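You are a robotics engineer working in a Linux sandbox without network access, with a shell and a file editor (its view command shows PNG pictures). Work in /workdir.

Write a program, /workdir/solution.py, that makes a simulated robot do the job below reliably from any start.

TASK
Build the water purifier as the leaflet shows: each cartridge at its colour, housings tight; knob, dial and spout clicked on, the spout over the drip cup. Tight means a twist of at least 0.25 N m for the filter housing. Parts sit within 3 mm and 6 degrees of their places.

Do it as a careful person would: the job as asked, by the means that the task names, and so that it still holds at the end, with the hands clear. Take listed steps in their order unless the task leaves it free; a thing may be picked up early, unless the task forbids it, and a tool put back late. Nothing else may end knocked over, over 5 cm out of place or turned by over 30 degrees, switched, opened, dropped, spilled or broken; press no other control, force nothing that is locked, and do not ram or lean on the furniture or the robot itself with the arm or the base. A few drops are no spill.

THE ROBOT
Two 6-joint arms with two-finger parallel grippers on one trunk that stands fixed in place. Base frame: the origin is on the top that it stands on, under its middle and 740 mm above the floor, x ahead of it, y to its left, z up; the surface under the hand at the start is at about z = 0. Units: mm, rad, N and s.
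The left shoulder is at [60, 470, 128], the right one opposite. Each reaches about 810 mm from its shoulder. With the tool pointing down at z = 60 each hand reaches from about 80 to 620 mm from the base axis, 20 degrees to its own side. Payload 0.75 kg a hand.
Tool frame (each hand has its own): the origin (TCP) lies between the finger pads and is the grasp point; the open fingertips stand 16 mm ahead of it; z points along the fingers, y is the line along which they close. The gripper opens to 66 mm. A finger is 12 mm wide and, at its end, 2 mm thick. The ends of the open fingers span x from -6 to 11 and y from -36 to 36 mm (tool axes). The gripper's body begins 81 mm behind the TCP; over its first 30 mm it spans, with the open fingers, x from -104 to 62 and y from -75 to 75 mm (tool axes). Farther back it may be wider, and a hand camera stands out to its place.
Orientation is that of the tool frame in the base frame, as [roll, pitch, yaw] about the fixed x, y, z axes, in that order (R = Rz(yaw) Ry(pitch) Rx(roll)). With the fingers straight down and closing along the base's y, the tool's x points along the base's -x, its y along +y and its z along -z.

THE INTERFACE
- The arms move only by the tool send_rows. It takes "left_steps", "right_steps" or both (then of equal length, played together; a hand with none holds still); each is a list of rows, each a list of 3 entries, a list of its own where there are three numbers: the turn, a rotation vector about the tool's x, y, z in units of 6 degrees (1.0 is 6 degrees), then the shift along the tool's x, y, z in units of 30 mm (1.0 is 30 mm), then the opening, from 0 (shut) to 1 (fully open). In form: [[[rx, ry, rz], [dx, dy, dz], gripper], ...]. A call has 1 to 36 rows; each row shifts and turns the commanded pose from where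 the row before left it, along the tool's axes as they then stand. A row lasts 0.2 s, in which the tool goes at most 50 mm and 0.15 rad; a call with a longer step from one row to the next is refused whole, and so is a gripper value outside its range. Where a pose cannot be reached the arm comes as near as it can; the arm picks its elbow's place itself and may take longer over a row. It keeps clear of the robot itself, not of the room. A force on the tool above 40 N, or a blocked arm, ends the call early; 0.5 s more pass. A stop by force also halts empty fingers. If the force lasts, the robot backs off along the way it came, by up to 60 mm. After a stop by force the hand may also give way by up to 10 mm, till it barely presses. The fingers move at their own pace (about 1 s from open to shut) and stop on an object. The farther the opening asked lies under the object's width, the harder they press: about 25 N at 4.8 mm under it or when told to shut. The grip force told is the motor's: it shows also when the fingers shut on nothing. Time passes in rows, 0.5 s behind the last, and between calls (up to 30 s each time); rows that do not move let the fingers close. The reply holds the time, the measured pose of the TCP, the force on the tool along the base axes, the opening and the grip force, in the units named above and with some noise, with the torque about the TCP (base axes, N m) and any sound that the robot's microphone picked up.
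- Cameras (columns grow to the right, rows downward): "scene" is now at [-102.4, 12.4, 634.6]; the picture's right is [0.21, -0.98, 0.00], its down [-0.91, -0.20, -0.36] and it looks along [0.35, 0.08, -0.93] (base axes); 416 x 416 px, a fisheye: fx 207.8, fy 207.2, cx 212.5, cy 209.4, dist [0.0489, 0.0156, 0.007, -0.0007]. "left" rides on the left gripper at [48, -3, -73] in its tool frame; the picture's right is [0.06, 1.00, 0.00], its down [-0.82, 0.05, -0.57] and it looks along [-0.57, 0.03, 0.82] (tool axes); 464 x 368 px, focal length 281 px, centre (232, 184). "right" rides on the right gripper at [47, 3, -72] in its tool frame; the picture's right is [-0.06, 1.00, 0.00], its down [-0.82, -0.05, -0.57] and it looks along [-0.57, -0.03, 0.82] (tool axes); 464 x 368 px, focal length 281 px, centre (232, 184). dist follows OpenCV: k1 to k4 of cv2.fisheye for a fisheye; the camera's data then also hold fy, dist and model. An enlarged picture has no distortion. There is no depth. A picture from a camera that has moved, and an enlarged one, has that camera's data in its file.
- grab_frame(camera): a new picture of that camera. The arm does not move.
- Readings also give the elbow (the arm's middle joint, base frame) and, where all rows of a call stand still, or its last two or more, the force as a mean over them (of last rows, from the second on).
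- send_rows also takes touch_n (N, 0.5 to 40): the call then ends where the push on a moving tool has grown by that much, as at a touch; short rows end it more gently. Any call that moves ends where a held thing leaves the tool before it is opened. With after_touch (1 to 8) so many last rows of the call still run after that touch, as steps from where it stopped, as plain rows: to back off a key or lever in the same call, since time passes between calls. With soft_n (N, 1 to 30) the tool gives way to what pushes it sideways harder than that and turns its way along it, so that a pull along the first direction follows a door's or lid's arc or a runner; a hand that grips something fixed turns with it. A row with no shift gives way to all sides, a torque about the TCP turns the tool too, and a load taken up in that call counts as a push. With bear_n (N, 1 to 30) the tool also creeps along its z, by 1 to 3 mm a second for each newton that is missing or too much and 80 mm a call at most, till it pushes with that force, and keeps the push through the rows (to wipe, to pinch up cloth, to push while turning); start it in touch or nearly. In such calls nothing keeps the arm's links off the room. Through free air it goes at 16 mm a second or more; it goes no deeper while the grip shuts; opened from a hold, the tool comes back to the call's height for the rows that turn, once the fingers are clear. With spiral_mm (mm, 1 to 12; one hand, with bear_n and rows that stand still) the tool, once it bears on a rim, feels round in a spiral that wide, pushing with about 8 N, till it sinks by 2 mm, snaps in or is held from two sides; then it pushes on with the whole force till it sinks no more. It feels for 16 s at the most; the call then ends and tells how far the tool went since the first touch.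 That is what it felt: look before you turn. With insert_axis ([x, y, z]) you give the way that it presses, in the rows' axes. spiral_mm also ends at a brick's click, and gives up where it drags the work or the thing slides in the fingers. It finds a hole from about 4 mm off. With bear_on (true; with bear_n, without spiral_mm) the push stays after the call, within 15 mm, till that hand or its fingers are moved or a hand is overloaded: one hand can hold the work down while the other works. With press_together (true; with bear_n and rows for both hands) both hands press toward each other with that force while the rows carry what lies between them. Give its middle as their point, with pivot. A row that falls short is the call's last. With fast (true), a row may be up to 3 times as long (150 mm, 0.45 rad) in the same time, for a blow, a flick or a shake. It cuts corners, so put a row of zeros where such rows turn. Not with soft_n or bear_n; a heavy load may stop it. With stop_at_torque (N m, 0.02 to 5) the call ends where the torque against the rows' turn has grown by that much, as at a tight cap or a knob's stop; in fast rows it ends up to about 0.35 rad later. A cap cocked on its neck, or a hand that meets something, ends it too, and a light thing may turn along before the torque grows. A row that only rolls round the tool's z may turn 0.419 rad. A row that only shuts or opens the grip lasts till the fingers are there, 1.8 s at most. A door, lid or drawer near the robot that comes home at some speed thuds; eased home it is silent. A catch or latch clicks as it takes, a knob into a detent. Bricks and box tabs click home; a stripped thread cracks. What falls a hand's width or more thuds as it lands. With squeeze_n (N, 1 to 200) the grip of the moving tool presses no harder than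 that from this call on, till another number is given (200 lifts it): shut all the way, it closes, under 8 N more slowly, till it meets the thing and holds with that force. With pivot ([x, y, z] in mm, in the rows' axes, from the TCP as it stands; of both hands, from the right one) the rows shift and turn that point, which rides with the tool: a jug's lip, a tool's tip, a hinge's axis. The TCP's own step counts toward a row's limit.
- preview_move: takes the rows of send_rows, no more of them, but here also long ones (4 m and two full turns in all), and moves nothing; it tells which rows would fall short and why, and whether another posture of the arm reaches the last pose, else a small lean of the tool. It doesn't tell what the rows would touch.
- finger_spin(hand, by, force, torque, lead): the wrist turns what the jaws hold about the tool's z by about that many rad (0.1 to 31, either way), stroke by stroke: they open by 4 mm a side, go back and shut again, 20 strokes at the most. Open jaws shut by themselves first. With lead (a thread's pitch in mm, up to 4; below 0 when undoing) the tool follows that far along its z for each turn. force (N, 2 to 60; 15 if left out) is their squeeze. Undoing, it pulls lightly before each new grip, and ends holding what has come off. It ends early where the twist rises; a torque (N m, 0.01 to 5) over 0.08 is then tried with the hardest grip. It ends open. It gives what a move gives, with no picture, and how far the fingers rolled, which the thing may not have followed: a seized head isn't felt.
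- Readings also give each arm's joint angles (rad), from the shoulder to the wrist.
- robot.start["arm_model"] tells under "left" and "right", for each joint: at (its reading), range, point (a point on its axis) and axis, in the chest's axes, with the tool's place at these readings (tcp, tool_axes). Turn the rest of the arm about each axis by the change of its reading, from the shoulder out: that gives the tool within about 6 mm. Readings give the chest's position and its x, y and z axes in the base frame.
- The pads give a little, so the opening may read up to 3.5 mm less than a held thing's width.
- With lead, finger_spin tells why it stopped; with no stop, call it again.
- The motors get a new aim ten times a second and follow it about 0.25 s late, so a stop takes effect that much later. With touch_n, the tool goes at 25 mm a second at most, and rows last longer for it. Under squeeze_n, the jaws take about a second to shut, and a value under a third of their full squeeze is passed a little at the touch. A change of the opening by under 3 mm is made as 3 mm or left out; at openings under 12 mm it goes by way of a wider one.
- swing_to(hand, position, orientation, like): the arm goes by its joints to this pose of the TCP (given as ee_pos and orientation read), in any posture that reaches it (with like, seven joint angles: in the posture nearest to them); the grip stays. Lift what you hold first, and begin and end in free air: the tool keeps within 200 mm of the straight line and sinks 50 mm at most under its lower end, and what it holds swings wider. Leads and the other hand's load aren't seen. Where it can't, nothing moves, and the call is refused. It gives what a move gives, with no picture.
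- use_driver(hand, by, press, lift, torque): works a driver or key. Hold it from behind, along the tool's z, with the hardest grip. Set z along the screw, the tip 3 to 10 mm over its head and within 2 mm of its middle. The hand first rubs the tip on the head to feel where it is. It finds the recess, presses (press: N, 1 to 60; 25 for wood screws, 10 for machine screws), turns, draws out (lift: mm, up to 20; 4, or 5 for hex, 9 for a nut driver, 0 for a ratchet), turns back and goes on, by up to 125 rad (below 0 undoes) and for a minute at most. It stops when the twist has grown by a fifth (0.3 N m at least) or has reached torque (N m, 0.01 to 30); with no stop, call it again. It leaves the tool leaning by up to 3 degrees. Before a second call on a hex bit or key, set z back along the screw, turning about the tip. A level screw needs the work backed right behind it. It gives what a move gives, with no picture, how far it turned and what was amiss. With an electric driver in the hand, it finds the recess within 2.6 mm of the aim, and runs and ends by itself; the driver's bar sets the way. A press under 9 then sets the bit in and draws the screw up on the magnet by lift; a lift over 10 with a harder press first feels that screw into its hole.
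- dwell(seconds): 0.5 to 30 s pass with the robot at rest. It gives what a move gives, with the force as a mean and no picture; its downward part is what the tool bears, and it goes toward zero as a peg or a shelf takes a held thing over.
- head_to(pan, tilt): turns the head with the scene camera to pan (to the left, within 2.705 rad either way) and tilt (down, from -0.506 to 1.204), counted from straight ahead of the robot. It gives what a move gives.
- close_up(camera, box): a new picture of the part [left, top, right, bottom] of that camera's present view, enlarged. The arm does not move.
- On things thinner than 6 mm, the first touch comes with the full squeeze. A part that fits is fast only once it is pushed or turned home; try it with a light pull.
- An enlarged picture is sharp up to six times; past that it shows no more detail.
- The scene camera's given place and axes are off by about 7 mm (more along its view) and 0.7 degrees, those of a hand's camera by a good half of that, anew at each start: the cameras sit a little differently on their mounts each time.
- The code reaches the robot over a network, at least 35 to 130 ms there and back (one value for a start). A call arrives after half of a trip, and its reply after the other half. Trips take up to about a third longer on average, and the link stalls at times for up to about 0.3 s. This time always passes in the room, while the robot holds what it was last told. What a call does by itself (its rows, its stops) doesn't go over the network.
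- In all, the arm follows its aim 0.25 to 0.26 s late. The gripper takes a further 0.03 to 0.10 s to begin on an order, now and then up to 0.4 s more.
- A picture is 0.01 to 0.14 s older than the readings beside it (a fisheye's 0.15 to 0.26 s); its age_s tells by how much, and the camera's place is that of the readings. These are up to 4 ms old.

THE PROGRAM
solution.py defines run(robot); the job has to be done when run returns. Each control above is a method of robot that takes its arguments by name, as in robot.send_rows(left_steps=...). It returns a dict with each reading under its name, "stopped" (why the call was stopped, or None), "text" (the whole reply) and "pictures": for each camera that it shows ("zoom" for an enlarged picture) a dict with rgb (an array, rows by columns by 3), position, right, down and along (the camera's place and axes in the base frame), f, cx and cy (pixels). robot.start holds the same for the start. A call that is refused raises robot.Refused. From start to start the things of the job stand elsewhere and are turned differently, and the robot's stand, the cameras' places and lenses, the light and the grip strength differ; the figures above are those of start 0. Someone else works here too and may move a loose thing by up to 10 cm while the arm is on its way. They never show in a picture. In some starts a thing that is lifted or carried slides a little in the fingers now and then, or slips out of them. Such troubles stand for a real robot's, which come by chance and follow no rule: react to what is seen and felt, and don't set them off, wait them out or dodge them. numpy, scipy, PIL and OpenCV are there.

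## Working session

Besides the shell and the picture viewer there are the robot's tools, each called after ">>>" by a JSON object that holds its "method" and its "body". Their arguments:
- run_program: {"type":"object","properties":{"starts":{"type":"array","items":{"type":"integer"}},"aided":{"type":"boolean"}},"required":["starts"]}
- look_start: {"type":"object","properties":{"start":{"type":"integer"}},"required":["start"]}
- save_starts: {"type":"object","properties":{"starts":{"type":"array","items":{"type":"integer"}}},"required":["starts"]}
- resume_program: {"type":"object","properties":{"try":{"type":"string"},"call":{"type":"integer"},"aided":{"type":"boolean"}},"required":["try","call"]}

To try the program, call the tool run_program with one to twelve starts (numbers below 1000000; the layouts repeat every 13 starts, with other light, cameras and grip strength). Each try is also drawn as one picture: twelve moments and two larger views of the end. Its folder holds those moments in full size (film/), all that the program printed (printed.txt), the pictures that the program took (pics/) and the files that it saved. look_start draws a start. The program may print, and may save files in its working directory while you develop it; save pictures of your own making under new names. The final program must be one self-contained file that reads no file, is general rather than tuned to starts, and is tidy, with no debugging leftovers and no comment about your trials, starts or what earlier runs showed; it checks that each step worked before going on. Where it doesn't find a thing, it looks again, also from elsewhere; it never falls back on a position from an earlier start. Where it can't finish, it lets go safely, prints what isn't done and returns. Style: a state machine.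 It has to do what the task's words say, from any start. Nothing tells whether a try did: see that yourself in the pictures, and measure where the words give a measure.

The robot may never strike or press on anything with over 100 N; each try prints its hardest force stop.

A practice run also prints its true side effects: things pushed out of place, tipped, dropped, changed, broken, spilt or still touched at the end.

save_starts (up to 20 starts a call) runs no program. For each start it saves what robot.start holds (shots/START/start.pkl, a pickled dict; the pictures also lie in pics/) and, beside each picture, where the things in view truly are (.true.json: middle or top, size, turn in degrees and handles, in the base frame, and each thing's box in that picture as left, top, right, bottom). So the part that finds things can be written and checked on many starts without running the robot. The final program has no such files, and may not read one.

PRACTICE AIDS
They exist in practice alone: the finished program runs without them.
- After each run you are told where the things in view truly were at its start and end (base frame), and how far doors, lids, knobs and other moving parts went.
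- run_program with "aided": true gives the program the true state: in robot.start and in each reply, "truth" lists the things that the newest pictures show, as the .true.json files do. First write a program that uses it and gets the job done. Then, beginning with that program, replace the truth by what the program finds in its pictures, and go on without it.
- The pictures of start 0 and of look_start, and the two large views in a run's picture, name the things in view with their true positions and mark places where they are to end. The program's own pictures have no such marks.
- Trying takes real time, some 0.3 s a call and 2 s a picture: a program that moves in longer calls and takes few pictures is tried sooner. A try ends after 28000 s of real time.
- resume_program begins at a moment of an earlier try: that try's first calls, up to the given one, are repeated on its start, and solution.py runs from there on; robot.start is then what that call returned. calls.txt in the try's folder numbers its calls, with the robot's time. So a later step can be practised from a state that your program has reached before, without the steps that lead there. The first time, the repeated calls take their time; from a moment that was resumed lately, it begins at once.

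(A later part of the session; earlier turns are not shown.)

```bash
cd /workdir/dev; cat src/80_job.py
```

```text
# ----------------------------------------------------------------- the job

MOST_TRIES = 7
THREAD = 2 * np.pi * BOWL.drop / PITCH  # how far a housing turns till it meets its ring
TWIST = 0.55  # N m at the wrist, which leaves the housing's share well over what is asked
HEAD_POSES = ((0.0, 1.0), (0.35, 0.85), (-0.35, 1.15))
# The hands' views of the base for the calibration: lean, roll, distance and place along the base.
CALIBRATION_VIEWS = ((0.2, 0, 260, 0), (0.1, 1.3, 210, -50), (0.1, -1.3, 210, 50), (-0.55, 2.6, 220, 0),
                     (-0.55, -2.6, 220, 0), (0.45, 0, 240, 0), (-0.2, 0, 260, 0))


class Job:
    """The state machine. Each state is a method that returns the next state."""

    def __init__(self, robot):
        self.rig = Rig(robot)
        self.head = HeadCamera(self.rig)
        self.calibration = self.bench = None
        self.part = self.move = self.stroke = None
        self.grip = None  # the held part's pose in the tool's frame
        self.goal = None  # where it is to go, as the hand's camera has it
        self.false_starts = 0
        self.base_checked = False  # whether the head has seen the base since the part was taken

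    @property
    def arm(self):
        return self.move.arm

    @property
    def kind(self):
        return self.part.kind

    @property
    def entry(self):
        return self.bench.entry(self.part, self.move.goal)

    # moving about

    def go(self, arm, pose):
        """Takes a hand, with what it holds, to a pose through free air."""
        if not arm.aim_known:
            arm.rest()
        points, solids = hand_points(arm.opening), self.bench.solids() if self.bench else []
        if self.grip is not None and arm is self.arm:
            points = np.vstack([points, carry(self.grip, surface_points(self.kind.shape))])
            solids = self.bench.solids(self.part)
        arm.travel(plan_path(arm, arm.solve(pose)[0], points, solids))

    def park(self, but=None):
        """Takes the hands out of each other's way and out of the head camera's view."""
        for arm in self.rig.arms:
            rest = pose_of(tool_axes(0, 0), arm.told_shoulder + (230, -30 * arm.sign, 170))
            if arm is not but and np.linalg.norm(step_between(arm.pose, rest)[3:]) > 40:
                self.go(arm, rest)

    def aim_camera(self, arm, target, lean, roll, distance):
        """Points a hand's camera at a target, if the arm can do that with room to spare."""
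        bearing = np.arctan2(*(target - arm.shoulder)[1::-1])
        axes = turn(2, bearing) @ turn(1, -0.15 * np.arange(5)) @ tool_axes(roll, lean)
        poses = pose_of(axes, target - axes @ carry(arm.mount, unit(np.array([0, -0.2, 1])) * distance))
        q, room = arm.solve(poses)
        able = (room > 0.05) & (arm_clearance(arm, q, hand_points(FULL_OPENING), self.bench.solids(), 60) > 55)
        if able.any():
            self.go(arm, poses[able.argmax()])
        return able.any()

    def tool_for(self, goal):
        """The tool's pose that has the held part at a goal."""
        if not self.kind.shape.round:
            return goal @ inverse(self.grip)
        axes = self.move.put[:3, :3]
        axes = swing(axes @ self.grip[:3, 2], goal[:3, 2]) @ axes
        return pose_of(axes, goal[:3, 3] - axes @ self.grip[:3, 3])

    def descend(self, height):
        """Lowers the held part till its foot is so far over its goal. Returns how much is left of the way."""
        for _ in range(2):
            target = shifted(self.arm.pose, UP * (height - self.held_miss()[2]))
            self.arm.follow(self.arm.line(target, 22), learn=False, touch_n=20)
            self.check_hold()
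            say('down to %.0f' % height, self.held_miss(), self.arm.reads('contact_force'))  #dev
            if self.held_miss()[2] - height < 1.5 or self.arm.reads("contact_force")[2] > 8:
                break
        return self.held_miss()[2] - height

    def along_stroke(self, angles, turned):
        """Joints at angles of the screwing stroke, for a housing that has been turned on so far."""
        steps = np.asarray(angles) / SPIN_STEP
        before = np.clip(steps.astype(int), 0, len(self.stroke) - 2)
        sunk = -UP * np.minimum(np.broadcast_to(turned, steps.shape), THREAD)[:, None] * PITCH / (2 * np.pi)
        a, b = (self.arm.solve(shifted(self.stroke[before + i], sunk))[0] for i in (0, 1))
        return a + (b - a) * (steps - before)[:, None]

    # looking and feeling

    def holds(self):
        return -4 < self.arm.opening - self.kind.width < 2.5

    def check_hold(self):
        if not self.holds():
            raise Trouble(f"the {self.part.name} is not in the fingers")

    def held_miss(self):
        """How far the held part's foot is from its goal."""
        return (self.arm.pose @ self.grip)[:3, 3] - self.goal[:3, 3]

    def lay_out(self, view):
        """Starts the picture of the table afresh."""
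        self.bench = Bench(self.rig.arms, self.calibration.base)
        scan = Scan(view, self.bench)
        scan.find_base()
        self.bench.fixtures += scan.find_leaflet()
        scan.find_loose_things()

    def close_look(self, pose):
        """A wide and an enlarged picture of the part by the working hand."""
        middle = carry(pose, self.kind.shape.centre)
        away = np.linalg.norm(middle - carry(self.arm.pose, self.arm.mount[:3, 3]))
        zoom = min(0.95 * away / self.kind.shape.size, 4)
        return [self.arm.look()] + ([self.arm.look(middle, zoom)] if zoom > 1.3 else [])

    def sight(self, pose, doubt, heights, tilt):
        """Fits the part within so many mm of a pose, near one of the heights over it, and tilted by about so much."""
        shape, views = self.kind.shape, self.close_look(pose)
        turns = [0.0] if shape.round and abs(pose[2, 2]) > 0.9 else span(0.15, 0.03)
        about = pose_of(place=carry(pose, shape.centre))
        guesses = nudged(about, grid([0], [0], turns, span(doubt, 1.5), span(doubt, 1.5), heights))
        fits = [fit_shape(views, shape, guess, [tilt, tilt, 0.03, 4, 4, 2], 2.5, self.bench.solids(self.part))
                for guess in best_poses(views[0], shape, guesses @ inverse(about) @ pose, 1.5, 4, 2.5)]
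        fit = max(fits, key=lambda fit: fit.found)
        say('sight', self.part.name, 'found %.2f vis %.2f' % (fit.found, fit.visible), step_between(pose, fit.pose) / [DEG, DEG, DEG, 1, 1, 1], 'truth', versus(self, fit.pose)); show('sight', views[-1], [(shape, fit.pose)])  #dev
        return fit

    def measure_grip(self):
        """Finds how the part sits in the fingers. Returns whether it has slid far."""
        tool, pinch = self.arm.pose, pose_of(place=carry(inverse(self.grip), PINCH))
        views, shape = self.close_look(tool @ self.grip), About(self.kind.shape, pinch[:3, 3])
        slides = grid([0], span(0.4, 0.05), [0], span(9, 1.5), [0], span(12, 1.5))
        guesses = best_poses(views[0], shape, tool @ nudged(self.grip @ pinch, slides), 1.5, 2, 4)
        sway = 0.05 if self.kind.wall else 0.015
        fits = [fit_shape(views, shape, guess, [sway, 0.04, sway, 2, 0.7, 2], 3, axes=tool[:3, :3])
                for guess in [tool @ self.grip @ pinch] + guesses]
        fit = max(fits, key=lambda fit: fit.found + 0.1 * (fit is fits[0]))
        slide = step_between(self.grip @ pinch, inverse(tool) @ fit.pose)
        say('grip', np.array([f.found for f in fits]), 'vis %.2f' % fit.visible, slide / [DEG, DEG, DEG, 1, 1, 1], 'opening', self.arm.opening, 'truth', versus(self, fit.pose @ inverse(pinch)), 'before', versus(self, tool @ self.grip)); show('grip', views[-1], [(shape, fit.pose)])  #dev
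        if fit.found < 0.4:
            return False
        self.grip = inverse(tool) @ fit.pose @ inverse(pinch)
        return np.linalg.norm(slide[:3]) > 0.15 or np.linalg.norm(slide[3:]) > 7

    def measure_goal(self):
        """Where the goal on the base is, by the hand that holds the part over it."""
        view, seat = self.arm.look(), pose_of(place=self.part.seat[:3, 3])
        blockers = [solid for part in self.bench.parts if part.home for solid in part.solids]
        blockers += [solid.placed(self.arm.pose @ self.grip) for solid in self.kind.shape.blinds]
        expected = self.bench.base @ seat
        fit = fit_shape([view], About(BASE, seat[:3, 3]), expected, [0.003, 0.003, 0.005, 1.2, 1.2, 0.7], 3.5, blockers)
        say('base found %.2f vis %.2f' % (fit.found, fit.visible), step_between(expected, fit.pose) / [DEG, DEG, DEG, 1, 1, 1], 'sd', np.sqrt(np.diag(np.linalg.inv(fit.information + np.diag([1e5, 1e5, 4e4, .7, .7, 2]))))[3:]); show('base', view, [(About(BASE, seat[:3, 3]), fit.pose)])  #dev
        if fit.found < 0.25 and fit.visible > 0.1 and not self.base_checked:
            raise Trouble("the base is not where it was")
        return fit.pose @ inverse(expected) @ self.move.goal if fit.found > 0.25 else self.move.goal

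    # states: getting ready

    def orient(self):
        """Finds the base and what stands around it."""
        self.park()
        self.head.turn_to(*HEAD_POSES[self.false_starts % len(HEAD_POSES)])
        view = self.head.look()
        fit = find_base(view)
        say('base', fit.pose[:3, 3], heading(fit.pose) / DEG, fit.found, fit.visible)  #dev
        if fit.found < 0.5:
            raise Trouble("the base is not to be seen")
        self.calibration = Calibration(self.rig.arms, self.head, view, fit)
        self.lay_out(view)
        return self.calibrate

    def calibrate(self):
        """Lets each hand look at its fingers, and at the base from several sides."""
        calibration = self.calibration
        for arm in self.rig.arms:
            fingers_seen, seen = calibration.see_fingers(arm), 0
            calibration.solve()
            for lean, roll, distance, along in CALIBRATION_VIEWS:
                if self.aim_camera(arm, carry(calibration.base, (along, 0, DECK)), lean, roll, distance):
                    fingers_seen = fingers_seen or calibration.see_fingers(arm)
                    seen += calibration.see_base(arm, (0.16, 0.08, 0.05)[min(seen, 2)])
                    say(arm.side, fingers_seen, seen, arm.offsets * 100, step_between(arm.told_mount, arm.mount) * [100, 100, 100, 1, 1, 1], calibration.base[:2, 3], heading(calibration.base) / DEG)  #dev
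            self.park()
            if seen < 4 or not fingers_seen:
                raise Trouble(f"the {arm.side} hand has not seen enough to be calibrated")
        say('misses', np.linalg.norm(calibration.misses(calibration.state)[39:].reshape(-1, 6), axis=1))  #dev
        self.lay_out(self.head.look())
        if self.bench.base is not calibration.base:
            raise Trouble("the base has been shifted during the calibration")
        return self.choose

    # states: fetching a part

    def choose(self):
        """Goes on to the leaflet's next step."""
        self.part = next((part for part in self.bench.parts if not part.done), None)
        if self.part is None:
            return self.finish
        return self.seize if self.part.home else self.survey

    def survey(self):
        """Looks over the table, where things may have been moved."""
        self.park()
        scan = Scan(self.head.look(), self.bench)
        scan.find_base()
        scan.find_loose_things()
        show_bench(scan)  #dev
        return self.plan if self.bench.supply(self.part) else self.search

    def search(self):
        """Looks for a missing part with the hands' cameras."""
        self.part.tumbled = True
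        for arm in self.rig.arms:
            for x, y in ((280, 80), (480, 100), (450, 340), (260, 300), (330, 520), (120, 220)):
                if self.aim_camera(arm, np.array([x, y * arm.sign, 0]), -0.35, 0.0, 340):
                    Scan(arm.look(), self.bench).find_part(self.part)
                    if self.part.pose is not None:
                        return self.plan
            self.park()
        raise Trouble(f"the {self.part.name} is not to be seen")

    def plan(self):
        self.move, self.base_checked = self.bench.plan(self.part), False
        say('PLAN', self.part.name, self.arm.side, 'merit %.2f' % self.move.merit, 'seat' if self.move.final else (self.move.goal[:2, 3], heading(self.move.goal) / DEG), 'leans %.0f %.0f' % (angle_between(self.move.take[:3, 2], -UP) / DEG, angle_between(self.move.put[:3, 2], -UP) / DEG), 'from', self.part.pose[:3, 3], 'truth', versus(self, self.part.pose))  #dev
        return self.approach

    def approach(self):
        self.park(but=self.arm)
        self.arm.set_jaw(spread_for(self.kind))
        self.go(self.arm, backed(self.move.take))
        return self.locate

    def locate(self):
        """Looks at the part from close by."""
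        part = self.part
        fit = self.sight(part.pose, 18, span(2, 2), 0.006 if abs(part.pose[2, 2]) > 0.999 else 0.02)
        if fit.found < 0.45:
            part.pose = None
            raise Trouble(f"the {part.name} is not where it was")
        shift = np.linalg.norm(fit.pose[:3, 3] - part.pose[:3, 3])
        self.move.take, part.pose, part.tumbled = fit.pose @ inverse(part.pose) @ self.move.take, fit.pose, False
        if shift > 14:
            raise Trouble(f"the {part.name} has been shifted")
        return self.grasp

    def grasp(self):
        arm, take = self.arm, self.move.take
        arm.glide(backed(take, 38))
        arm.settle(backed(take, 38), 2.5)
        arm.glide(take, 25, touch_n=25)
        error = arm.settle(take, 1.0)
        miss = step_between(np.eye(4), inverse(arm.pose) @ take) * (0, 1, 0, 1, 0, 1)
        self.grip = nudged(np.eye(4), miss) @ inverse(take) @ self.part.pose
        arm.set_jaw(0)
        say('grasp err %.1f' % error, 'opening', arm.opening, 'force', arm.reads('finger_force'), 'shift', step_between(self.part.pose, arm.pose @ self.grip)[3:])  #dev
        self.check_hold()
        return self.lift

    def lift(self):
        rise = max(self.bench.entry(self.part, self.part.pose) + HOVER, LIFT)
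        self.arm.glide(shifted(self.arm.pose, UP * rise), 40)
        self.check_hold()
        self.measure_grip()
        return self.bring

    # states: putting it on

    def bring(self):
        """Carries the part over its goal, or over a free spot if the grip will not do for the goal."""
        if not self.bench.adapt(self.move, self.part, self.grip):
            self.move = self.bench.plan_rest(self.part, self.arm, self.grip)
        self.go(self.arm, shifted(self.tool_for(self.move.goal), UP * max(self.entry + HOVER, LIFT)))
        return self.align

    def align(self):
        self.check_hold()
        if self.measure_grip():
            raise Trouble(f"the {self.part.name} has slid in the fingers")
        self.goal = self.measure_goal() if self.entry else self.move.goal
        if not self.entry:
            return self.set_down
        if self.kind is SEAL:
            return self.hook_ring
        over = shifted(self.tool_for(self.goal), UP * (self.entry + 4))
        self.arm.glide(over, 30)
        error = self.arm.settle(over, 0.6, self.grip[:3, 3], upright=0.25)
        say('aligned %.1f' % error, self.held_miss())  #dev
        return self.insert

    def set_down(self):
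        self.arm.glide(shifted(self.tool_for(self.goal), 8 * UP), 40)
        self.descend(-1.5)
        return self.release

    def hook_ring(self):
        """Dips the ring's free side over the head, draws it against the head and lowers the held side."""
        arm, tool = self.arm, self.tool_for(self.goal)
        side = unit((carry(tool, PINCH) - self.goal[:3, 3]) * (1, 1, 0))

        def at(height, beyond, tilt=HOOK_TILT):
            return shifted(tool @ self.grip @ hooked(inverse(self.grip), tilt), UP * (SEAL.entry + height) - side * beyond)

        arm.glide(at(10, 2.5), 30)
        arm.settle(at(10, 2.5), 1.0, self.grip[:3, 3], upright=0.4)
        for pose, speed in ((at(1.5, 2.5), 15), (at(1.5, -2), 10), (at(-4.5, -1.5, HOOK_TILT / 3), 10)):
            arm.follow(arm.line(pose, speed), learn=False)
            say('hook', step_between(pose, arm.pose)[3:], arm.reads('contact_force'))  #dev
            self.check_hold()
        return self.release

    def press_ring(self):
        """Pushes a cocked ring down its head with both fingertips."""
        self.move = self.bench.plan_press(self.part, self.goal)
        arm, put = self.arm, self.move.put
        self.park(but=arm)
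        arm.set_jaw(2 * SEAL.wall - 2)
        self.go(arm, shifted(put, 21 * UP))
        arm.settle(shifted(put, 21 * UP), 1.0, upright=0.25)
        arm.follow(arm.line(put, 20), learn=False, touch_n=20)
        say('pressed', arm.side, step_between(put, arm.pose)[3:], arm.reads('contact_force'))  #dev
        arm.glide(shifted(arm.pose, UP * LIFT), 60)
        arm.glide(backed(put), 60)
        return self.inspect

    def insert(self):
        """Lowers the part onto its place, and feels for the way where it stands on something."""
        kind, self.rig.sounds = self.kind, []
        lowest = 4 if kind.clicks else kind.drop - 1.5
        for height in sorted({max(self.entry - 7, lowest), lowest}, reverse=True):
            if self.descend(height) > 3.5:
                stopped = self.arm.press(8, 0.6, spiral_mm=5)
                say('spiral', stopped, self.held_miss(), self.arm.reads('contact_force'))  #dev
                self.check_hold()
                if self.held_miss()[2] - height > 4.5:
                    raise Trouble(f"the {self.part.name} does not go on")
        return self.click if kind.clicks and self.move.final else self.release

    def click(self):
        for force in (25, 30):
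            if "snap" not in self.rig.sounds:
                stopped = self.arm.press(force)
                say('press', force, stopped, self.held_miss(), self.arm.reads('contact_force'), self.rig.sounds)  #dev
        if "snap" not in self.rig.sounds:
            raise Trouble(f"the {self.part.name} has not clicked on")
        return self.release

    def release(self):
        self.arm.set_jaw(spread_for(self.kind, letting_go=True))
        self.part.pose, self.grip = self.arm.pose @ self.grip, None
        self.arm.glide(backed(self.arm.pose), 60)
        return self.inspect

    def inspect(self):
        """Looks whether the part has stayed where it was put."""
        part, final = self.part, self.move.final
        on_thread = UP * BOWL.drop * (self.kind is BOWL and final)
        expected = shifted(self.goal, on_thread)
        fit = self.sight(expected, 6, np.arange(-2, min(self.entry, 16) + 3, 2), 0.05 if self.kind.wall else 0.02)
        part.pose, miss = fit.pose, np.linalg.norm(fit.pose[:3, 3] - expected[:3, 3])
        if not (self.kind.clicks and final):
            if fit.found < 0.35:
                part.pose, part.tumbled = None, True
                raise Trouble(f"the {part.name} has not stayed where it was put")
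            if not final:
                return self.survey
            if miss > 3.5 or angle_between(fit.pose[:3, 2], UP) > 5 * DEG:
                if self.kind is SEAL and part.tries < MOST_TRIES:
                    part.tries += 1
                    return self.press_ring
                raise Trouble(f"the {part.name} does not sit right")
        part.pose = shifted(self.bench.base @ part.seat, on_thread)
        part.home, part.done, part.turned = True, self.kind is not BOWL, 0.0
        return self.choose

    # states: screwing a housing tight

    def seize(self):
        """Brings a hand round the top of a housing that stands on its thread."""
        arm, self.stroke = self.bench.plan_stroke(self.part)
        self.move = Move(arm, self.stroke[0], self.stroke[-1], 0.0)
        first = arm.forward(self.along_stroke([0.0], self.part.turned)[0])
        say('stroke', arm.side, len(self.stroke), first[:3, 3], angle_between(first[:3, 2], -UP) / DEG)  #dev
        self.park(but=arm)
        arm.set_jaw(FULL_OPENING)
        self.go(arm, self.over_housing(first))
        arm.settle(self.over_housing(first), 2)
        arm.glide(first, 25, touch_n=25)
        arm.settle(first, 1.5)
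        return self.screw

    def over_housing(self, tool):
        return shifted(tool, UP * (self.part.pose[2, 3] + HOUSING.height + 32 - tool[2, 3]))

    def screw(self):
        """One stroke of the wrist; slowly where the end of the thread is near."""
        arm, part = self.arm, self.part
        arm.set_jaw(0)
        if arm.opening < FILTER.width + 5:
            part.home, part.pose, part.tumbled = False, None, True
        self.check_hold()
        sweep, pace = (len(self.stroke) - 1) * SPIN_STEP, 0.03
        if part.turned < THREAD - 1.9:
            sweep, pace = min(sweep, THREAD - 1.5 - part.turned), 0.14
        angles = np.linspace(0, sweep, int(sweep / pace) + 2)[1:]
        before = arm.pose
        stopped = arm.follow(self.along_stroke(angles, part.turned + angles), learn=False, stop_at_torque=0.15)
        tight = stopped and self.twist()
        swept = (np.arctan2(*before[1::-1, 1]) - np.arctan2(*arm.pose[1::-1, 1]) + 0.3) % (2 * np.pi) - 0.3
        part.turned += swept
        say('screw', stopped, 'turned %.2f' % part.turned, arm.reads('moment'), arm.opening)  #dev
        arm.set_jaw(FULL_OPENING if tight else LOOSE)
        if stopped:
            arm.rest()
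        if tight:
            return self.leave_housing
        if part.turned > 2 * THREAD:
            part.home = False
            raise Trouble(f"the {part.name} does not take the thread")
        arm.follow(self.along_stroke(np.linspace(swept, 0, int(abs(swept) / SPIN_STEP) + 2), part.turned))
        return self.screw

    def twist(self):
        """Turns on in small steps. Returns whether the housing holds against the twist."""
        for step in range(8):
            about = -UP @ self.arm.pose[:3, :3] * 0.02 / (6 * DEG)
            self.arm.send([[about.tolist(), [0, 0, 0], 0.0]] + [[[0, 0, 0], [0, 0, 0], 0.0]] * 3)
            twist = self.arm.reads("moment")[2]
            say('twist', self.arm.reads('moment'), self.arm.joints[5])  #dev
            if twist > TWIST or step > 1 and twist < 0.3:
                break
        return twist > TWIST

    def leave_housing(self):
        part = self.part
        self.arm.glide(self.over_housing(self.arm.pose), 60)
        if part.turned < THREAD - 1.2:
            raise Trouble(f"the {part.name} binds before the end of its thread")
        part.pose, part.done = self.bench.base @ part.seat, True
        return self.choose

    # states: when something has gone wrong

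    def recover(self, trouble):
        """The state to go on with after a trouble."""
        print(f"setback: {trouble}")
        if self.part is None:
            self.false_starts += 1
            return self.orient if self.false_starts < MOST_TRIES else self.give_up
        self.part.tries += 1
        if self.part.tries > MOST_TRIES:
            return self.give_up
        return self.withdraw if self.grip is not None and self.holds() else self.retreat

    def rise_clear(self):
        """Lifts the held part off whatever it is on."""
        entry = self.bench.entry(self.part, self.arm.pose @ self.grip)
        self.arm.rest()
        if entry:
            self.arm.glide(shifted(self.arm.pose, UP * (entry + HOVER)), 30)

    def withdraw(self):
        """Takes the part away, checks the base and the grip, and tries again or takes a new grip."""
        self.rise_clear()
        self.park()
        self.check_hold()
        self.measure_grip()
        before, on_base = self.bench.base, self.entry
        Scan(self.head.look(), self.bench).find_base()
        self.base_checked = True
        if self.part.tries % 3 == 0 and self.kind is not SWAN_NECK:
            self.move = self.bench.plan_rest(self.part, self.arm, self.grip)
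        elif on_base:
            self.move.goal = self.bench.base @ inverse(before) @ self.move.goal
        return self.bring

    def retreat(self):
        """Opens the empty hand and takes it back."""
        if self.grip is not None:
            self.part.pose, self.part.tumbled, self.grip = None, True, None
        if self.move is not None:
            arm, self.move = self.arm, None
            arm.set_jaw(max(arm.opening, FULL_OPENING if self.part.home else spread_for(self.kind, letting_go=True)))
            arm.rest()
            ways = np.array([backed(arm.pose, 75 if self.part.home else 45), shifted(arm.pose, 45 * UP)])
            able = arm.solve(ways)[1] > -0.1
            if able.any() and arm.pose[2, 3] < 180:
                arm.glide(ways[able.argmax()], 40)
        return self.choose

    def give_up(self):
        """Sets down what is held and takes the hands away."""
        try:
            if self.grip is not None and self.holds():
                self.rise_clear()
                self.move = self.bench.plan_rest(self.part, self.arm, self.grip)
                self.goal = self.move.goal
                self.go(self.arm, shifted(self.tool_for(self.goal), UP * LIFT))
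                self.set_down()
        except (Trouble, self.rig.robot.Refused) as trouble:
            print(f"setback: {trouble}")
        with suppress(Trouble, self.rig.robot.Refused):
            self.retreat()
        return self.finish

    def finish(self):
        """Takes the hands clear and tells what is left."""
        with suppress(Trouble, self.rig.robot.Refused):
            self.park()
        left = [part.name for part in (self.bench.parts if self.bench else leaflet_steps()) if not part.done]
        print("not done: " + ", ".join(left) if left else "the purifier is built")


def run(robot):
    job = Job(robot)
    state = job.orient
    while state:
        try:
            state = state()
        except (Trouble, robot.Refused) as trouble:
            state = job.recover(trouble)
```

```bash
cd /workdir/dev; cat src/10_geometry.py src/20_shapes.py
```

```text
"""Builds the three-stage water purifier of the leaflet.

The program finds the parts with the head camera, calibrates both arms on the
purifier's base, and then runs a state machine over the leaflet's steps. Each
part is looked at again by the hand before it is taken, measured in the
fingers, brought over its place, felt home and checked.

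Units are mm, rad and N. A pose is a 4 x 4 matrix in the robot's base frame.
"""
from contextlib import suppress
from dataclasses import dataclass, field
from functools import cache

import cv2
import numpy as np
from scipy.optimize import least_squares
from scipy.spatial.transform import Rotation
from scipy.stats import theilslopes

# ---------------------------------------------------------------- geometry

X_AXIS, Y_AXIS, UP = np.eye(3)
DEG = np.pi / 180


def unit(v):
    return v / np.maximum(np.linalg.norm(v, axis=-1, keepdims=True), 1e-9)


def wrap(angle):
    return (angle + np.pi) % (2 * np.pi) - np.pi


def angle_between(a, b):
    return np.arccos(np.clip(np.sum(unit(a) * unit(b), axis=-1), -1, 1))


def turn(axis, angle):
    """Rotation matrices about coordinate axis 0, 1 or 2."""
    angle = np.asarray(angle, float)
    i, j = (axis + 1) % 3, (axis + 2) % 3
    m = np.zeros(angle.shape + (3, 3))
    m[..., axis, axis] = 1
    m[..., i, i] = m[..., j, j] = np.cos(angle)
    m[..., j, i] = np.sin(angle)
    m[..., i, j] = -m[..., j, i]
    return m


def rotation(vector):
    return Rotation.from_rotvec(vector).as_matrix()


def rotation_vector(matrix):
    return Rotation.from_matrix(matrix).as_rotvec()


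def swing(a, b):
    """The smallest rotation that takes direction a to direction b."""
    return rotation(unit(np.cross(a, b)) * angle_between(a, b))


def pose_of(axes=np.eye(3), place=(0, 0, 0)):
    axes, place = np.asarray(axes, float), np.asarray(place, float)
    pose = np.zeros(np.broadcast_shapes(axes.shape[:-2], place.shape[:-1]) + (4, 4))
    pose[..., :3, :3], pose[..., :3, 3], pose[..., 3, 3] = axes, place, 1
    return pose


def inverse(pose):
    axes = np.swapaxes(pose[..., :3, :3], -1, -2)
    return pose_of(axes, -(axes @ pose[..., :3, 3:])[..., 0])


def carry(pose, points):
    """Points of a pose's own frame in the outer frame."""
    return np.asarray(points, float) @ pose[:3, :3].T + pose[:3, 3]


def shifted(pose, by):
    return pose_of(pose[..., :3, :3], pose[..., :3, 3] + by)


def nudged(pose, step):
    """The pose turned about its own origin by step[:3] and shifted by step[3:], in outer axes."""
    step = np.asarray(step, float)
    return pose_of(rotation(step[..., :3]) @ pose[:3, :3], pose[:3, 3] + step[..., 3:])


def step_between(a, b):
    """The step that nudges pose a onto pose b."""
    return np.r_[rotation_vector(b[:3, :3] @ a[:3, :3].T), b[:3, 3] - a[:3, 3]]


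def heading(pose):
    return np.arctan2(pose[1, 0], pose[0, 0])


def grid(*axes):
    return np.stack(np.meshgrid(*axes, indexing="ij"), -1).reshape(-1, len(axes))


def span(half, step):
    count = int(half / step)
    return np.arange(-count, count + 1) * step


@dataclass
class Solid:
    """A cylinder (radius, half height) or a box (three half sizes) about a pose."""
    pose: np.ndarray
    half: tuple

    def placed(self, pose):
        return Solid(pose @ self.pose, self.half)

    def distance(self, points):
        p = np.abs((points - self.pose[:3, 3]) @ self.pose[:3, :3])
        if len(self.half) == 2:
            p = np.stack([np.hypot(p[..., 0], p[..., 1]), p[..., 2]], -1)
        d = p - self.half
        return np.linalg.norm(np.maximum(d, 0), axis=-1) + np.minimum(d.max(-1), 0)

    def hides(self, points, eye, margin):
        """Whether the lines of sight from the eye to the points pass through the solid."""
        back = inverse(self.pose)
        p = carry(back, points)
        d = carry(back, eye) - p
        d[np.abs(d) < 1e-9] = 1e-9
        half = np.add(self.half, margin)
        flat = slice(2, 3) if len(half) == 2 else slice(0, 3)
        limit = half[-1:] if len(half) == 2 else half
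        a, b = (-limit - p[:, flat]) / d[:, flat], (limit - p[:, flat]) / d[:, flat]
        enter, leave = np.minimum(a, b).max(1), np.maximum(a, b).min(1)
        if len(half) == 2:
            dd = (d[:, :2] ** 2).sum(1)
            middle = -(p[:, :2] * d[:, :2]).sum(1) / dd
            chord = middle ** 2 - ((p[:, :2] ** 2).sum(1) - half[0] ** 2) / dd
            root = np.sqrt(np.maximum(chord, 0))
            enter, leave = np.maximum(enter, middle - root), np.minimum(leave, middle + root)
        return (np.maximum(enter, 0) < leave) & (leave < 1)


def cylinder(radius, low, high, at=(0, 0)):
    return Solid(pose_of(place=(*at, (low + high) / 2)), (radius, (high - low) / 2))


def box(low, high):
    return Solid(pose_of(place=np.add(low, high) / 2), tuple(np.subtract(high, low) / 2))


def rod(start, end, radius):
    along = np.subtract(end, start)
    return Solid(pose_of(swing(UP, along), np.add(start, end) / 2), (radius, np.linalg.norm(along) / 2))


# ------------------------------------------------------------------ shapes
# A shape tells the edges that an eye sees of it, as rows of
# (x, y, z, direction along the edge, direction out of the edge's dark side, weight, kind).

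ANY_EDGE, DARK_INSIDE, DARK_LINE = 0, 1, 2


def edge_rows(points, along, out=0.0, weight=1.0, kind=ANY_EDGE):
    rows = np.zeros((len(points), 11))
    rows[:, :3], rows[:, 3:6], rows[:, 6:9], rows[:, 9], rows[:, 10] = points, along, out, weight, kind
    return rows


def line_edge(start, end, pitch, **looks):
    along = np.subtract(end, start)
    count = max(2, int(np.linalg.norm(along) / pitch))
    share = (np.arange(count)[:, None] + 0.5) / count
    return edge_rows(np.add(start, share * along), unit(along), **looks)


def sides(half):
    """Of a rectangle's sides: the outward and the lengthwise direction, the distance and the half length."""
    return [(sign * out, along, reach, length) for sign in (-1, 1)
            for out, along, reach, length in ((X_AXIS, Y_AXIS, *half), (Y_AXIS, X_AXIS, *half[::-1]))]


class Lathe:
    """A turned shape. Its profile (radius, height, how plainly that corner shows) runs
    outward along the bottom, up the outside and inward over the top. Its colour is
    sampled on a cylinder within it (radius, lowest and highest point)."""
    round = True

    def __init__(self, profile, kind=ANY_EDGE, pitch=2.5, within=(0, 0, 0)):
        self.profile = np.array(profile, float)
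        self.kind, self.pitch = kind, pitch
        corners = self.profile[:, :2]
        self.radius, self.height = corners.max(0)
        self.centre, self.size = UP * self.height / 2, np.hypot(2 * self.radius, self.height)
        run = np.roll(corners, -1, 0) - corners
        self.normals = unit(np.stack([run[:, 1], -run[:, 0]], 1))
        self.solids = self.blinds = [cylinder(self.radius, 0, self.height)]
        bore = corners[:, 0].min()
        if bore > self.height / 2:
            wall = carry(pose_of(place=self.centre), turn(2, np.arange(13) * 30 * DEG)[..., 0] * (bore + self.radius) / 2)
            self.blinds = [rod(a, b, np.hypot(self.radius - bore, self.height) / 2.4) for a, b in zip(wall, wall[1:])]
        angles = np.arange(34) * 2.4
        self.samples = np.c_[within[0] * np.cos(angles), within[0] * np.sin(angles), np.linspace(*within[1:], 34)]
        section = np.zeros((int(self.height * 8) + 16, int(self.radius * 8) + 16), np.uint8)
        cv2.fillPoly(section, [np.round(corners * 8 + (0, 8)).astype(np.int32)], 1)
        self.section = cv2.erode(section, np.ones((5, 5), np.uint8))

    def hidden(self, points, eye):
        steps = np.geomspace(0.7, 2 * self.radius + self.height, 28)[:, None, None]
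        p = points + steps * unit(eye - points)
        row = np.clip(p[..., 2] * 8 + 8.5, 0, self.section.shape[0] - 1).astype(int)
        column = np.clip(np.hypot(p[..., 0], p[..., 1]) * 8 + 0.5, 0, self.section.shape[1] - 1).astype(int)
        return self.section[row, column].any(0)

    def edges(self, eye):
        rows = []
        away, bearing = np.hypot(eye[0], eye[1]), np.arctan2(eye[1], eye[0])
        for i, (r, z, plain) in enumerate(self.profile):
            before, after = self.normals[i - 1], self.normals[i]
            if r > 0 and plain >= 0:
                a = np.linspace(0, 2 * np.pi, max(12, int(2 * np.pi * r / self.pitch)), endpoint=False)
                out = np.stack([np.cos(a), np.sin(a), 0 * a], 1)
                sight = np.stack([out @ eye - r, np.full(len(a), eye[2] - z)], 1)
                faces = (sight @ before > 0).astype(int) + (sight @ after > 0)
                convex = before[0] * after[1] - before[1] * after[0] > 0
                outline = (faces == 1) & convex
                weight = np.where(outline, 1.0, plain * (faces == 2))
                outer = outline & (r >= self.radius - 2)
                circle = edge_rows(r * out + z * UP, np.cross(UP, out), out, weight, self.kind * outer)
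                rows.append(circle[weight > 0])
            r2, z2 = self.profile[(i + 1) % len(self.profile), :2]
            if after[0] > 0.9 and z2 - z > self.pitch:
                reach = (r - after[1] * (eye[2] - z) / after[0]) / max(away, 1e-6)
                for side in (-1, 1) if abs(reach) < 1 else ():
                    a = bearing + side * np.arccos(reach)
                    out = np.array([np.cos(a), np.sin(a), 0])
                    rows.append(line_edge(r * out + z * UP, r2 * out + z2 * UP, self.pitch, out=out,
                                          kind=self.kind * (r >= self.radius - 2)))
        rows = np.concatenate(rows)
        return rows[~self.hidden(rows[:, :3], eye)]


class ClearLathe(Lathe):
    """A clear turned shape on an opaque nut, whose edges show through it."""

    def __init__(self, profile, nut, within):
        super().__init__(profile, within=within)
        self.nut = nut
        self.solids, self.blinds = [cylinder(self.profile[3, 0], 0, self.height)] + nut.solids, nut.blinds

    def edges(self, eye):
        rows = super().edges(eye)
        rows[rows[:, 2] >= self.height - 3, 9] *= 0.3
        return np.concatenate([rows[rows[:, 2] > self.nut.height + 1], self.nut.edges(eye)])


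DECK = 26.0
HEAD = Lathe([(0, 0, 0), (22.6, 0, 0), (23.5, 14.7, 0), (7.3, 14.7, 0), (7.3, 27.8, 0.2), (5.3, 30, 0.3), (0, 30, 0)],
             DARK_INSIDE)
POST = Lathe([(0, 0, 0), (9, 0, 0), (9, 2, 0), (4, 2, 0), (4, 11.8, 0.2), (0, 11.8, 0)], DARK_INSIDE, 1.5)
STUB = Lathe([(0, 0, 0), (8.7, 0, 0), (8.7, 10.3, 0.2), (6, 10.3, 0), (6, 25, 0.2), (0, 25, 0)], DARK_INSIDE, 1.5)
SEAT = Lathe([(27.7, 0, -1), (30, 0, -1), (30, 5, 0.3), (28, 5, 0.3)], pitch=5)


class PurifierBase:
    """The base: x runs along it toward the spout, y toward the heads, and z = 0 is the table."""
    round = False
    half = (162.0, 75.0)
    heads = [np.array([x, 35.0, DECK]) for x in (-115.0, -31.0, 53.0)]
    labels = [np.array([x, -8.0, DECK]) for x in (-115.0, -31.0, 53.0)]
    dial_post = np.array([-115.0, -43.0, DECK])
    knob_post = np.array([49.0, -43.0, DECK])
    stub = np.array([127.0, 35.0, DECK])
    seat = np.array([122.0, -34.0, DECK])

    def __init__(self):
        self.features = [(HEAD, at) for at in self.heads] + [
            (POST, self.dial_post), (POST, self.knob_post), (STUB, self.stub), (SEAT, self.seat)]
        self.bosses = [cylinder(23.4, DECK, DECK + 15, at[:2]) for at in self.heads]
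        self.bosses += [cylinder(7.3, DECK, DECK + 30, at[:2]) for at in self.heads]
        self.bosses += [cylinder(8, DECK, DECK + 25, self.stub[:2])]
        self.bosses += [cylinder(4.5, DECK, DECK + 12, at[:2]) for at in (self.dial_post, self.knob_post)]
        self.solids = [box((-162, -75, 0), (162, 75, DECK)), cylinder(30, 0, DECK + 5, self.seat[:2])] + self.bosses

    def edges(self, eye):
        rows = []
        for i, middle in enumerate(self.labels):
            half, kind = ((32.3, 7.35), DARK_LINE) if i == 0 else ((32.8, 7.85), DARK_INSIDE)
            for out, along, reach, length in sides(half):
                at = middle + out * reach
                rows.append(line_edge(at - along * (length - 1.5), at + along * (length - 1.5), 2.5,
                                      out=out, kind=kind))
        for out, along, reach, length in sides((160.7, 74.4)):
            if eye @ out < reach - 5:
                at = out * reach + UP * (DECK - 1.8)
                rows.append(line_edge(at - along * (length - 10), at + along * (length - 10), 7,
                                      out=-out, weight=0.3, kind=DARK_INSIDE))
        rows = np.concatenate(rows)
        for boss in self.bosses:
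            rows = rows[~boss.hides(rows[:, :3], eye, 1.0)]
        rows = [rows]
        for shape, at in self.features:
            rows.append(shape.edges(eye - at))
            rows[-1][:, :3] += at
        return np.concatenate(rows)


class Slab:
    """A square-edged block that lies on z = 0."""
    round = False

    def __init__(self, half_length, half_width, height, pitch=2.5):
        self.half, self.height, self.pitch = (half_length, half_width), height, pitch
        self.solids = [box((-half_length, -half_width, 0), (half_length, half_width, height))]
        self.centre, self.radius = UP * height / 2, half_width
        self.samples = grid(np.linspace(4 - half_length, half_length - 4, 9),
                            np.linspace(4 - half_width, half_width - 4, 4), [height])

    def edges(self, eye):
        rows = []
        for out, along, reach, length in sides(self.half):
            ends = [out * reach + sign * along * length for sign in (-1, 1)]
            facing = eye @ out > reach
            rows.append(line_edge(*(ends + UP * self.height), self.pitch, weight=0.5 if facing else 1.0))
            if facing:
                rows.append(line_edge(*ends, self.pitch, weight=0.5))
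        return np.concatenate(rows)


class SwanNeck:
    """The spout: a socket about z, and a tube that rises from it, arches along x and points down again."""
    round = False

    def __init__(self, socket, tube, top, reach, bends, mouth):
        self.socket, self.tube, self.reach = socket, tube, reach
        self.radius, self.height = reach / 2 + socket.radius, top + tube
        self.centre, self.size = np.array([reach / 2, 0, top / 2]), np.hypot(2 * self.radius, self.height)
        arc = np.linspace(0, np.pi / 2, 9)
        corner = np.stack([1 - np.cos(arc), 0 * arc, np.sin(arc) - 1], 1)
        line = np.vstack([(0, 0, socket.height), corner * bends[0] + (0, 0, top),
                          corner[::-1] * (-bends[1], 0, bends[1]) + (reach, 0, top), (reach, 0, mouth)])
        run = np.r_[0, np.cumsum(np.linalg.norm(np.diff(line, axis=0), axis=1))]
        self.middle = np.stack([np.interp(np.linspace(0, run[-1], 90), run, c) for c in line.T], 1)
        self.samples = np.vstack([socket.samples[::4], self.middle[::3]])
        self.solids = self.blinds = socket.solids + [
            rod(line[a], line[b], tube + 1) for a, b in ((0, 1), (1, 5), (5, 9), (9, 10), (10, 14), (14, 18), (18, 19))]

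    def edges(self, eye):
        along = unit(np.gradient(self.middle, axis=0))
        out = np.cross(along, unit(eye - self.middle))
        plain = np.linalg.norm(out, axis=1) > 0.3
        rows = [edge_rows(self.middle + side * self.tube * unit(out), along)[plain] for side in (-1, 1)]
        rows = np.concatenate(rows + [self.socket.edges(eye)])
        sight = unit(eye - rows[:, :3])[:, None]
        gap = self.middle - rows[:, None, :3]
        ahead = (gap * sight).sum(-1)
        behind_tube = (ahead > 2) & ((gap ** 2).sum(-1) - ahead ** 2 < (self.tube - 0.6) ** 2)
        return rows[~behind_tube.any(1)]


class About:
    """A shape whose frame is shifted to another of its points."""
    round = False

    def __init__(self, shape, point):
        self.shape, self.point = shape, point

    def edges(self, eye):
        rows = self.shape.edges(eye + self.point)
        rows[:, :3] -= self.point
        return rows


class Fingers:
    """Both fingers at an opening, in the tool's frame."""
    round = False
    tip_near, tip_far = np.array([8.4, 0.25, 16.0]), np.array([-2.05, 0.2, 16.0])
    outer_near, inner_far = np.array([13.4, 12.5, -10.0]), np.array([-15.2, 3.9, -20.0])

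    def __init__(self, opening):
        self.opening = opening

    def corners(self, points, side):
        return (np.array(points, float) + Y_AXIS * self.opening / 2) * (1, side, 1)

    def edges(self, eye):
        rows = []
        for side in (-1, 1):
            a, b, c, d = self.corners([self.outer_near, self.tip_near, self.tip_far, self.inner_far], side)
            inward = -side * Y_AXIS
            rows += [line_edge(a, b + 0.1 * (a - b), 1.0, out=X_AXIS, kind=DARK_INSIDE),
                     line_edge(b + 0.1 * (c - b), c + 0.1 * (b - c), 0.7, out=inward, kind=DARK_INSIDE),
                     line_edge(c + 0.05 * (d - c), d, 1.3, out=inward, kind=DARK_INSIDE)]
        return np.concatenate(rows)

    def hulls(self):
        root = [(24, 2, -42), (24, 23, -42), (-24, 2, -42), (-24, 23, -42), (26, 3, -52), (26, 24, -52),
                (-26, 3, -52), (-26, 24, -52)]
        tip = [self.tip_near, self.tip_far, self.tip_near + 1.5 * Y_AXIS, self.outer_near, self.inner_far]
        carrier = [(27 * np.cos(a), y, 27 * np.sin(a) - 50) for a in np.arange(-1, 5) * 35 * DEG for y in (11, 50)]
        return [self.corners(points, side) for points in (root + tip, carrier) for side in (-1, 1)]


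RING = Lathe([(24.8, 0, 0), (28.7, 0, 0), (29.5, 0.8, 0), (29.5, 4.2, 0), (28.7, 5, 0), (24.8, 5, 0), (24, 4.2, 0),
              (24, 0.8, 0)], DARK_INSIDE, within=(26.8, 2.5, 2.5))
CARTRIDGE = Lathe([(7.6, 0, 0.5), (19.3, 0, 0), (19.9, 1, 0), (19.8, 94.7, 0.7), (7.6, 94.7, 1)], within=(15, 4, 91))
NUT = Lathe([(24.1, 0, 0.7), (29.5, 0, 0.7), (29.5, 14.2, 0.7), (24.1, 14.2, 1)])
HOUSING = ClearLathe([(24.1, 0, 0), (29.5, 0, 0), (29.5, 14.2, 0), (27.2, 14.2, 0), (26.8, 110, 0.2), (25, 113, 0),
                      (0, 113, 0), (0, 110, 0), (24.1, 110, -1)], NUT, within=(20, 35, 106))
DIAL = Lathe([(0, 0, 0), (19.7, 0, 0), (19.7, 12.4, 0.3), (18.5, 14, 0.3), (0, 14, 0)], pitch=2, within=(16, 4, 12))
KNOB = Lathe([(0, 0, 0), (14.6, 0, 0), (14.6, 18.3, 0.3), (13.5, 20, 0.3), (0, 20, 0)], pitch=1.7, within=(11, 4, 17))
CUP = Lathe([(0, 0, 0), (26, 0, 0), (27, 1, 0), (27, 22, 1), (24.1, 22, 1), (24.1, 17, 0.3), (20.9, 17, 0.5),
             (20.9, 5, 0.3), (0, 5, 0)], within=(21, 3, 14))
GRILLE = Lathe([(0, 0, 0), (22, 0, 0), (23.5, 1.5, 0), (23.5, 9, 0.7), (0, 9, 0)], within=(20.5, 7, 9))
COLLAR = Lathe([(9.5, 0, 0), (18, 0, 0), (18, 8, 0.5), (16, 10, 0.5), (9.5, 10, 1)], pitch=1.7, within=(13.5, 8, 10))
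SOCKET = Lathe([(0, 0, 0), (11, 0, 0), (11, 29, 0.5), (10.4, 30.2, 0.5), (5, 30.2, -1), (0, 30.2, 0)], pitch=2,
               within=(7, 4, 27))
SPOUT = SwanNeck(SOCKET, tube=4.85, top=120.0, reach=68.0, bends=(37.0, 21.0), mouth=74.0)
RING_BOARD = Slab(125, 30.5, 7, pitch=5)
PEG_BLOCK = Slab(32, 28, 10)
SPOUT_ON_PEG = pose_of(turn(1, 3.5 * DEG), (-13.5, 0, 12))
PEG_TOP = 37.0
RIBS = 14.0  # the height at which the rings lie on their board
RING_BOARD.solids.append(box((-125, -16, 0), (125, 16, RIBS - 1)))
BASE = PurifierBase()


# ------------------------------------------------------------------- parts

@dataclass(frozen=True)
class Hold:
    """A way to take a part."""
    height: float      # over its foot, where the pads meet its axis
    past: float = 0.0  # how far the fingertips reach beyond that point
    cost: float = 0.0
    sides: int = 1     # from how many sides, evenly spread


@dataclass(frozen=True, eq=False)
class Kind:
    """A kind of part: how it is held and how it goes on."""
    shape: object
    width: float  # between the fingers
    holds: tuple
    rest: float   # height of its foot over the deck when it is home
    entry: float  # how far above that it first meets what it goes on
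    drop: float = 0.0  # how far over its rest it is let go
    wall: float = 0.0  # radius at which it is taken by its wall
    clicks: bool = False


SEAL = Kind(RING, 5.5, (Hold(1.5),), rest=0, entry=16, drop=14, wall=27)
FILTER = Kind(CARTRIDGE, 40, (Hold(80, 8), Hold(60, 8, 0.3)), rest=16, entry=14)
BOWL = Kind(HOUSING, 54, (Hold(95, 8), Hold(65, 8, 0.3)), rest=5, entry=106, drop=10)
MONTH_DIAL = Kind(DIAL, 39.5, (Hold(3),), rest=3, entry=9, clicks=True)
FLOW_KNOB = Kind(KNOB, 29.5, (Hold(6),), rest=3, entry=9, clicks=True)
DRIP_CUP = Kind(CUP, 54, (Hold(9),), rest=0, entry=5)
DRIP_GRILLE = Kind(GRILLE, 47, (Hold(4.5),), rest=16, entry=6)
SPOUT_COLLAR = Kind(COLLAR, 36, (Hold(2),), rest=0, entry=25)
SWAN_NECK = Kind(SPOUT, 10, (Hold(88, 13, 0, 2), Hold(52, 11, 0.4, 24), Hold(52, 5, 0.8, 24)), rest=10.3, entry=15,
                 clicks=True)

# Colours, as the ranges of lightness and of blueness against the table.
WHITE = (0.33, 2.0), (-0.25, 0.12)
PALE = (0.1, 2.0), (-0.2, 0.1)
GREY = (-0.9, -0.1), (-0.08, 0.12)
BLACK = (-4.0, -0.55), (-0.8, 0.25)
BLUE = (-0.8, 0.5), (0.6, 3.0)
CLEAR = (-0.45, 0.25), (0.08, 0.45)
ORANGE = (-0.8, 0.5), (-4.0, -1.25)
WOOD = (-0.9, 0.3), (-1.25, -0.45)
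CHROME = (-1.5, 2.0), (-0.45, -0.025)


@dataclass(eq=False)
class Part:
    name: str
    kind: Kind
    colour: tuple
    seat: np.ndarray         # where it belongs, in the frame of the purifier's base
    pose: np.ndarray = None  # where it is, if that is known
    home: bool = False       # whether it is on its seat
    done: bool = False       # whether it is also fast there
    tumbled: bool = False    # whether it may have fallen
    turned: float = 0.0      # how far it has been screwed on
    tries: int = 0

    @property
    def solids(self):
        return [solid.placed(self.pose) for solid in self.kind.shape.solids]

    @property
    def middle(self):
        return carry(self.pose, self.kind.shape.centre)


def leaflet_steps():
    """The parts in the leaflet's order."""
    steps = [(f"sealing ring {i + 1}", SEAL, BLACK, at) for i, at in enumerate(BASE.heads)]
    steps += [(f"{name} cartridge", FILTER, colour, at)
              for name, colour, at in zip(("sediment", "carbon", "membrane"), (WHITE, BLACK, BLUE), BASE.heads)]
    steps += [(f"filter housing {i + 1}", BOWL, CLEAR, BASE.heads[i]) for i in (1, 0, 2)]
    steps += [("month dial", MONTH_DIAL, ORANGE, BASE.dial_post), ("flow knob", FLOW_KNOB, BLUE, BASE.knob_post),
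              ("drip cup", DRIP_CUP, GREY, BASE.seat), ("drip grille", DRIP_GRILLE, PALE, BASE.seat),
              ("spout collar", SPOUT_COLLAR, CHROME, BASE.stub), ("spout", SWAN_NECK, CHROME, BASE.stub)]
    return [Part(name, kind, colour, pose_of(turn(2, -92 * DEG), at + UP * kind.rest))
            for name, kind, colour, at in steps]
```

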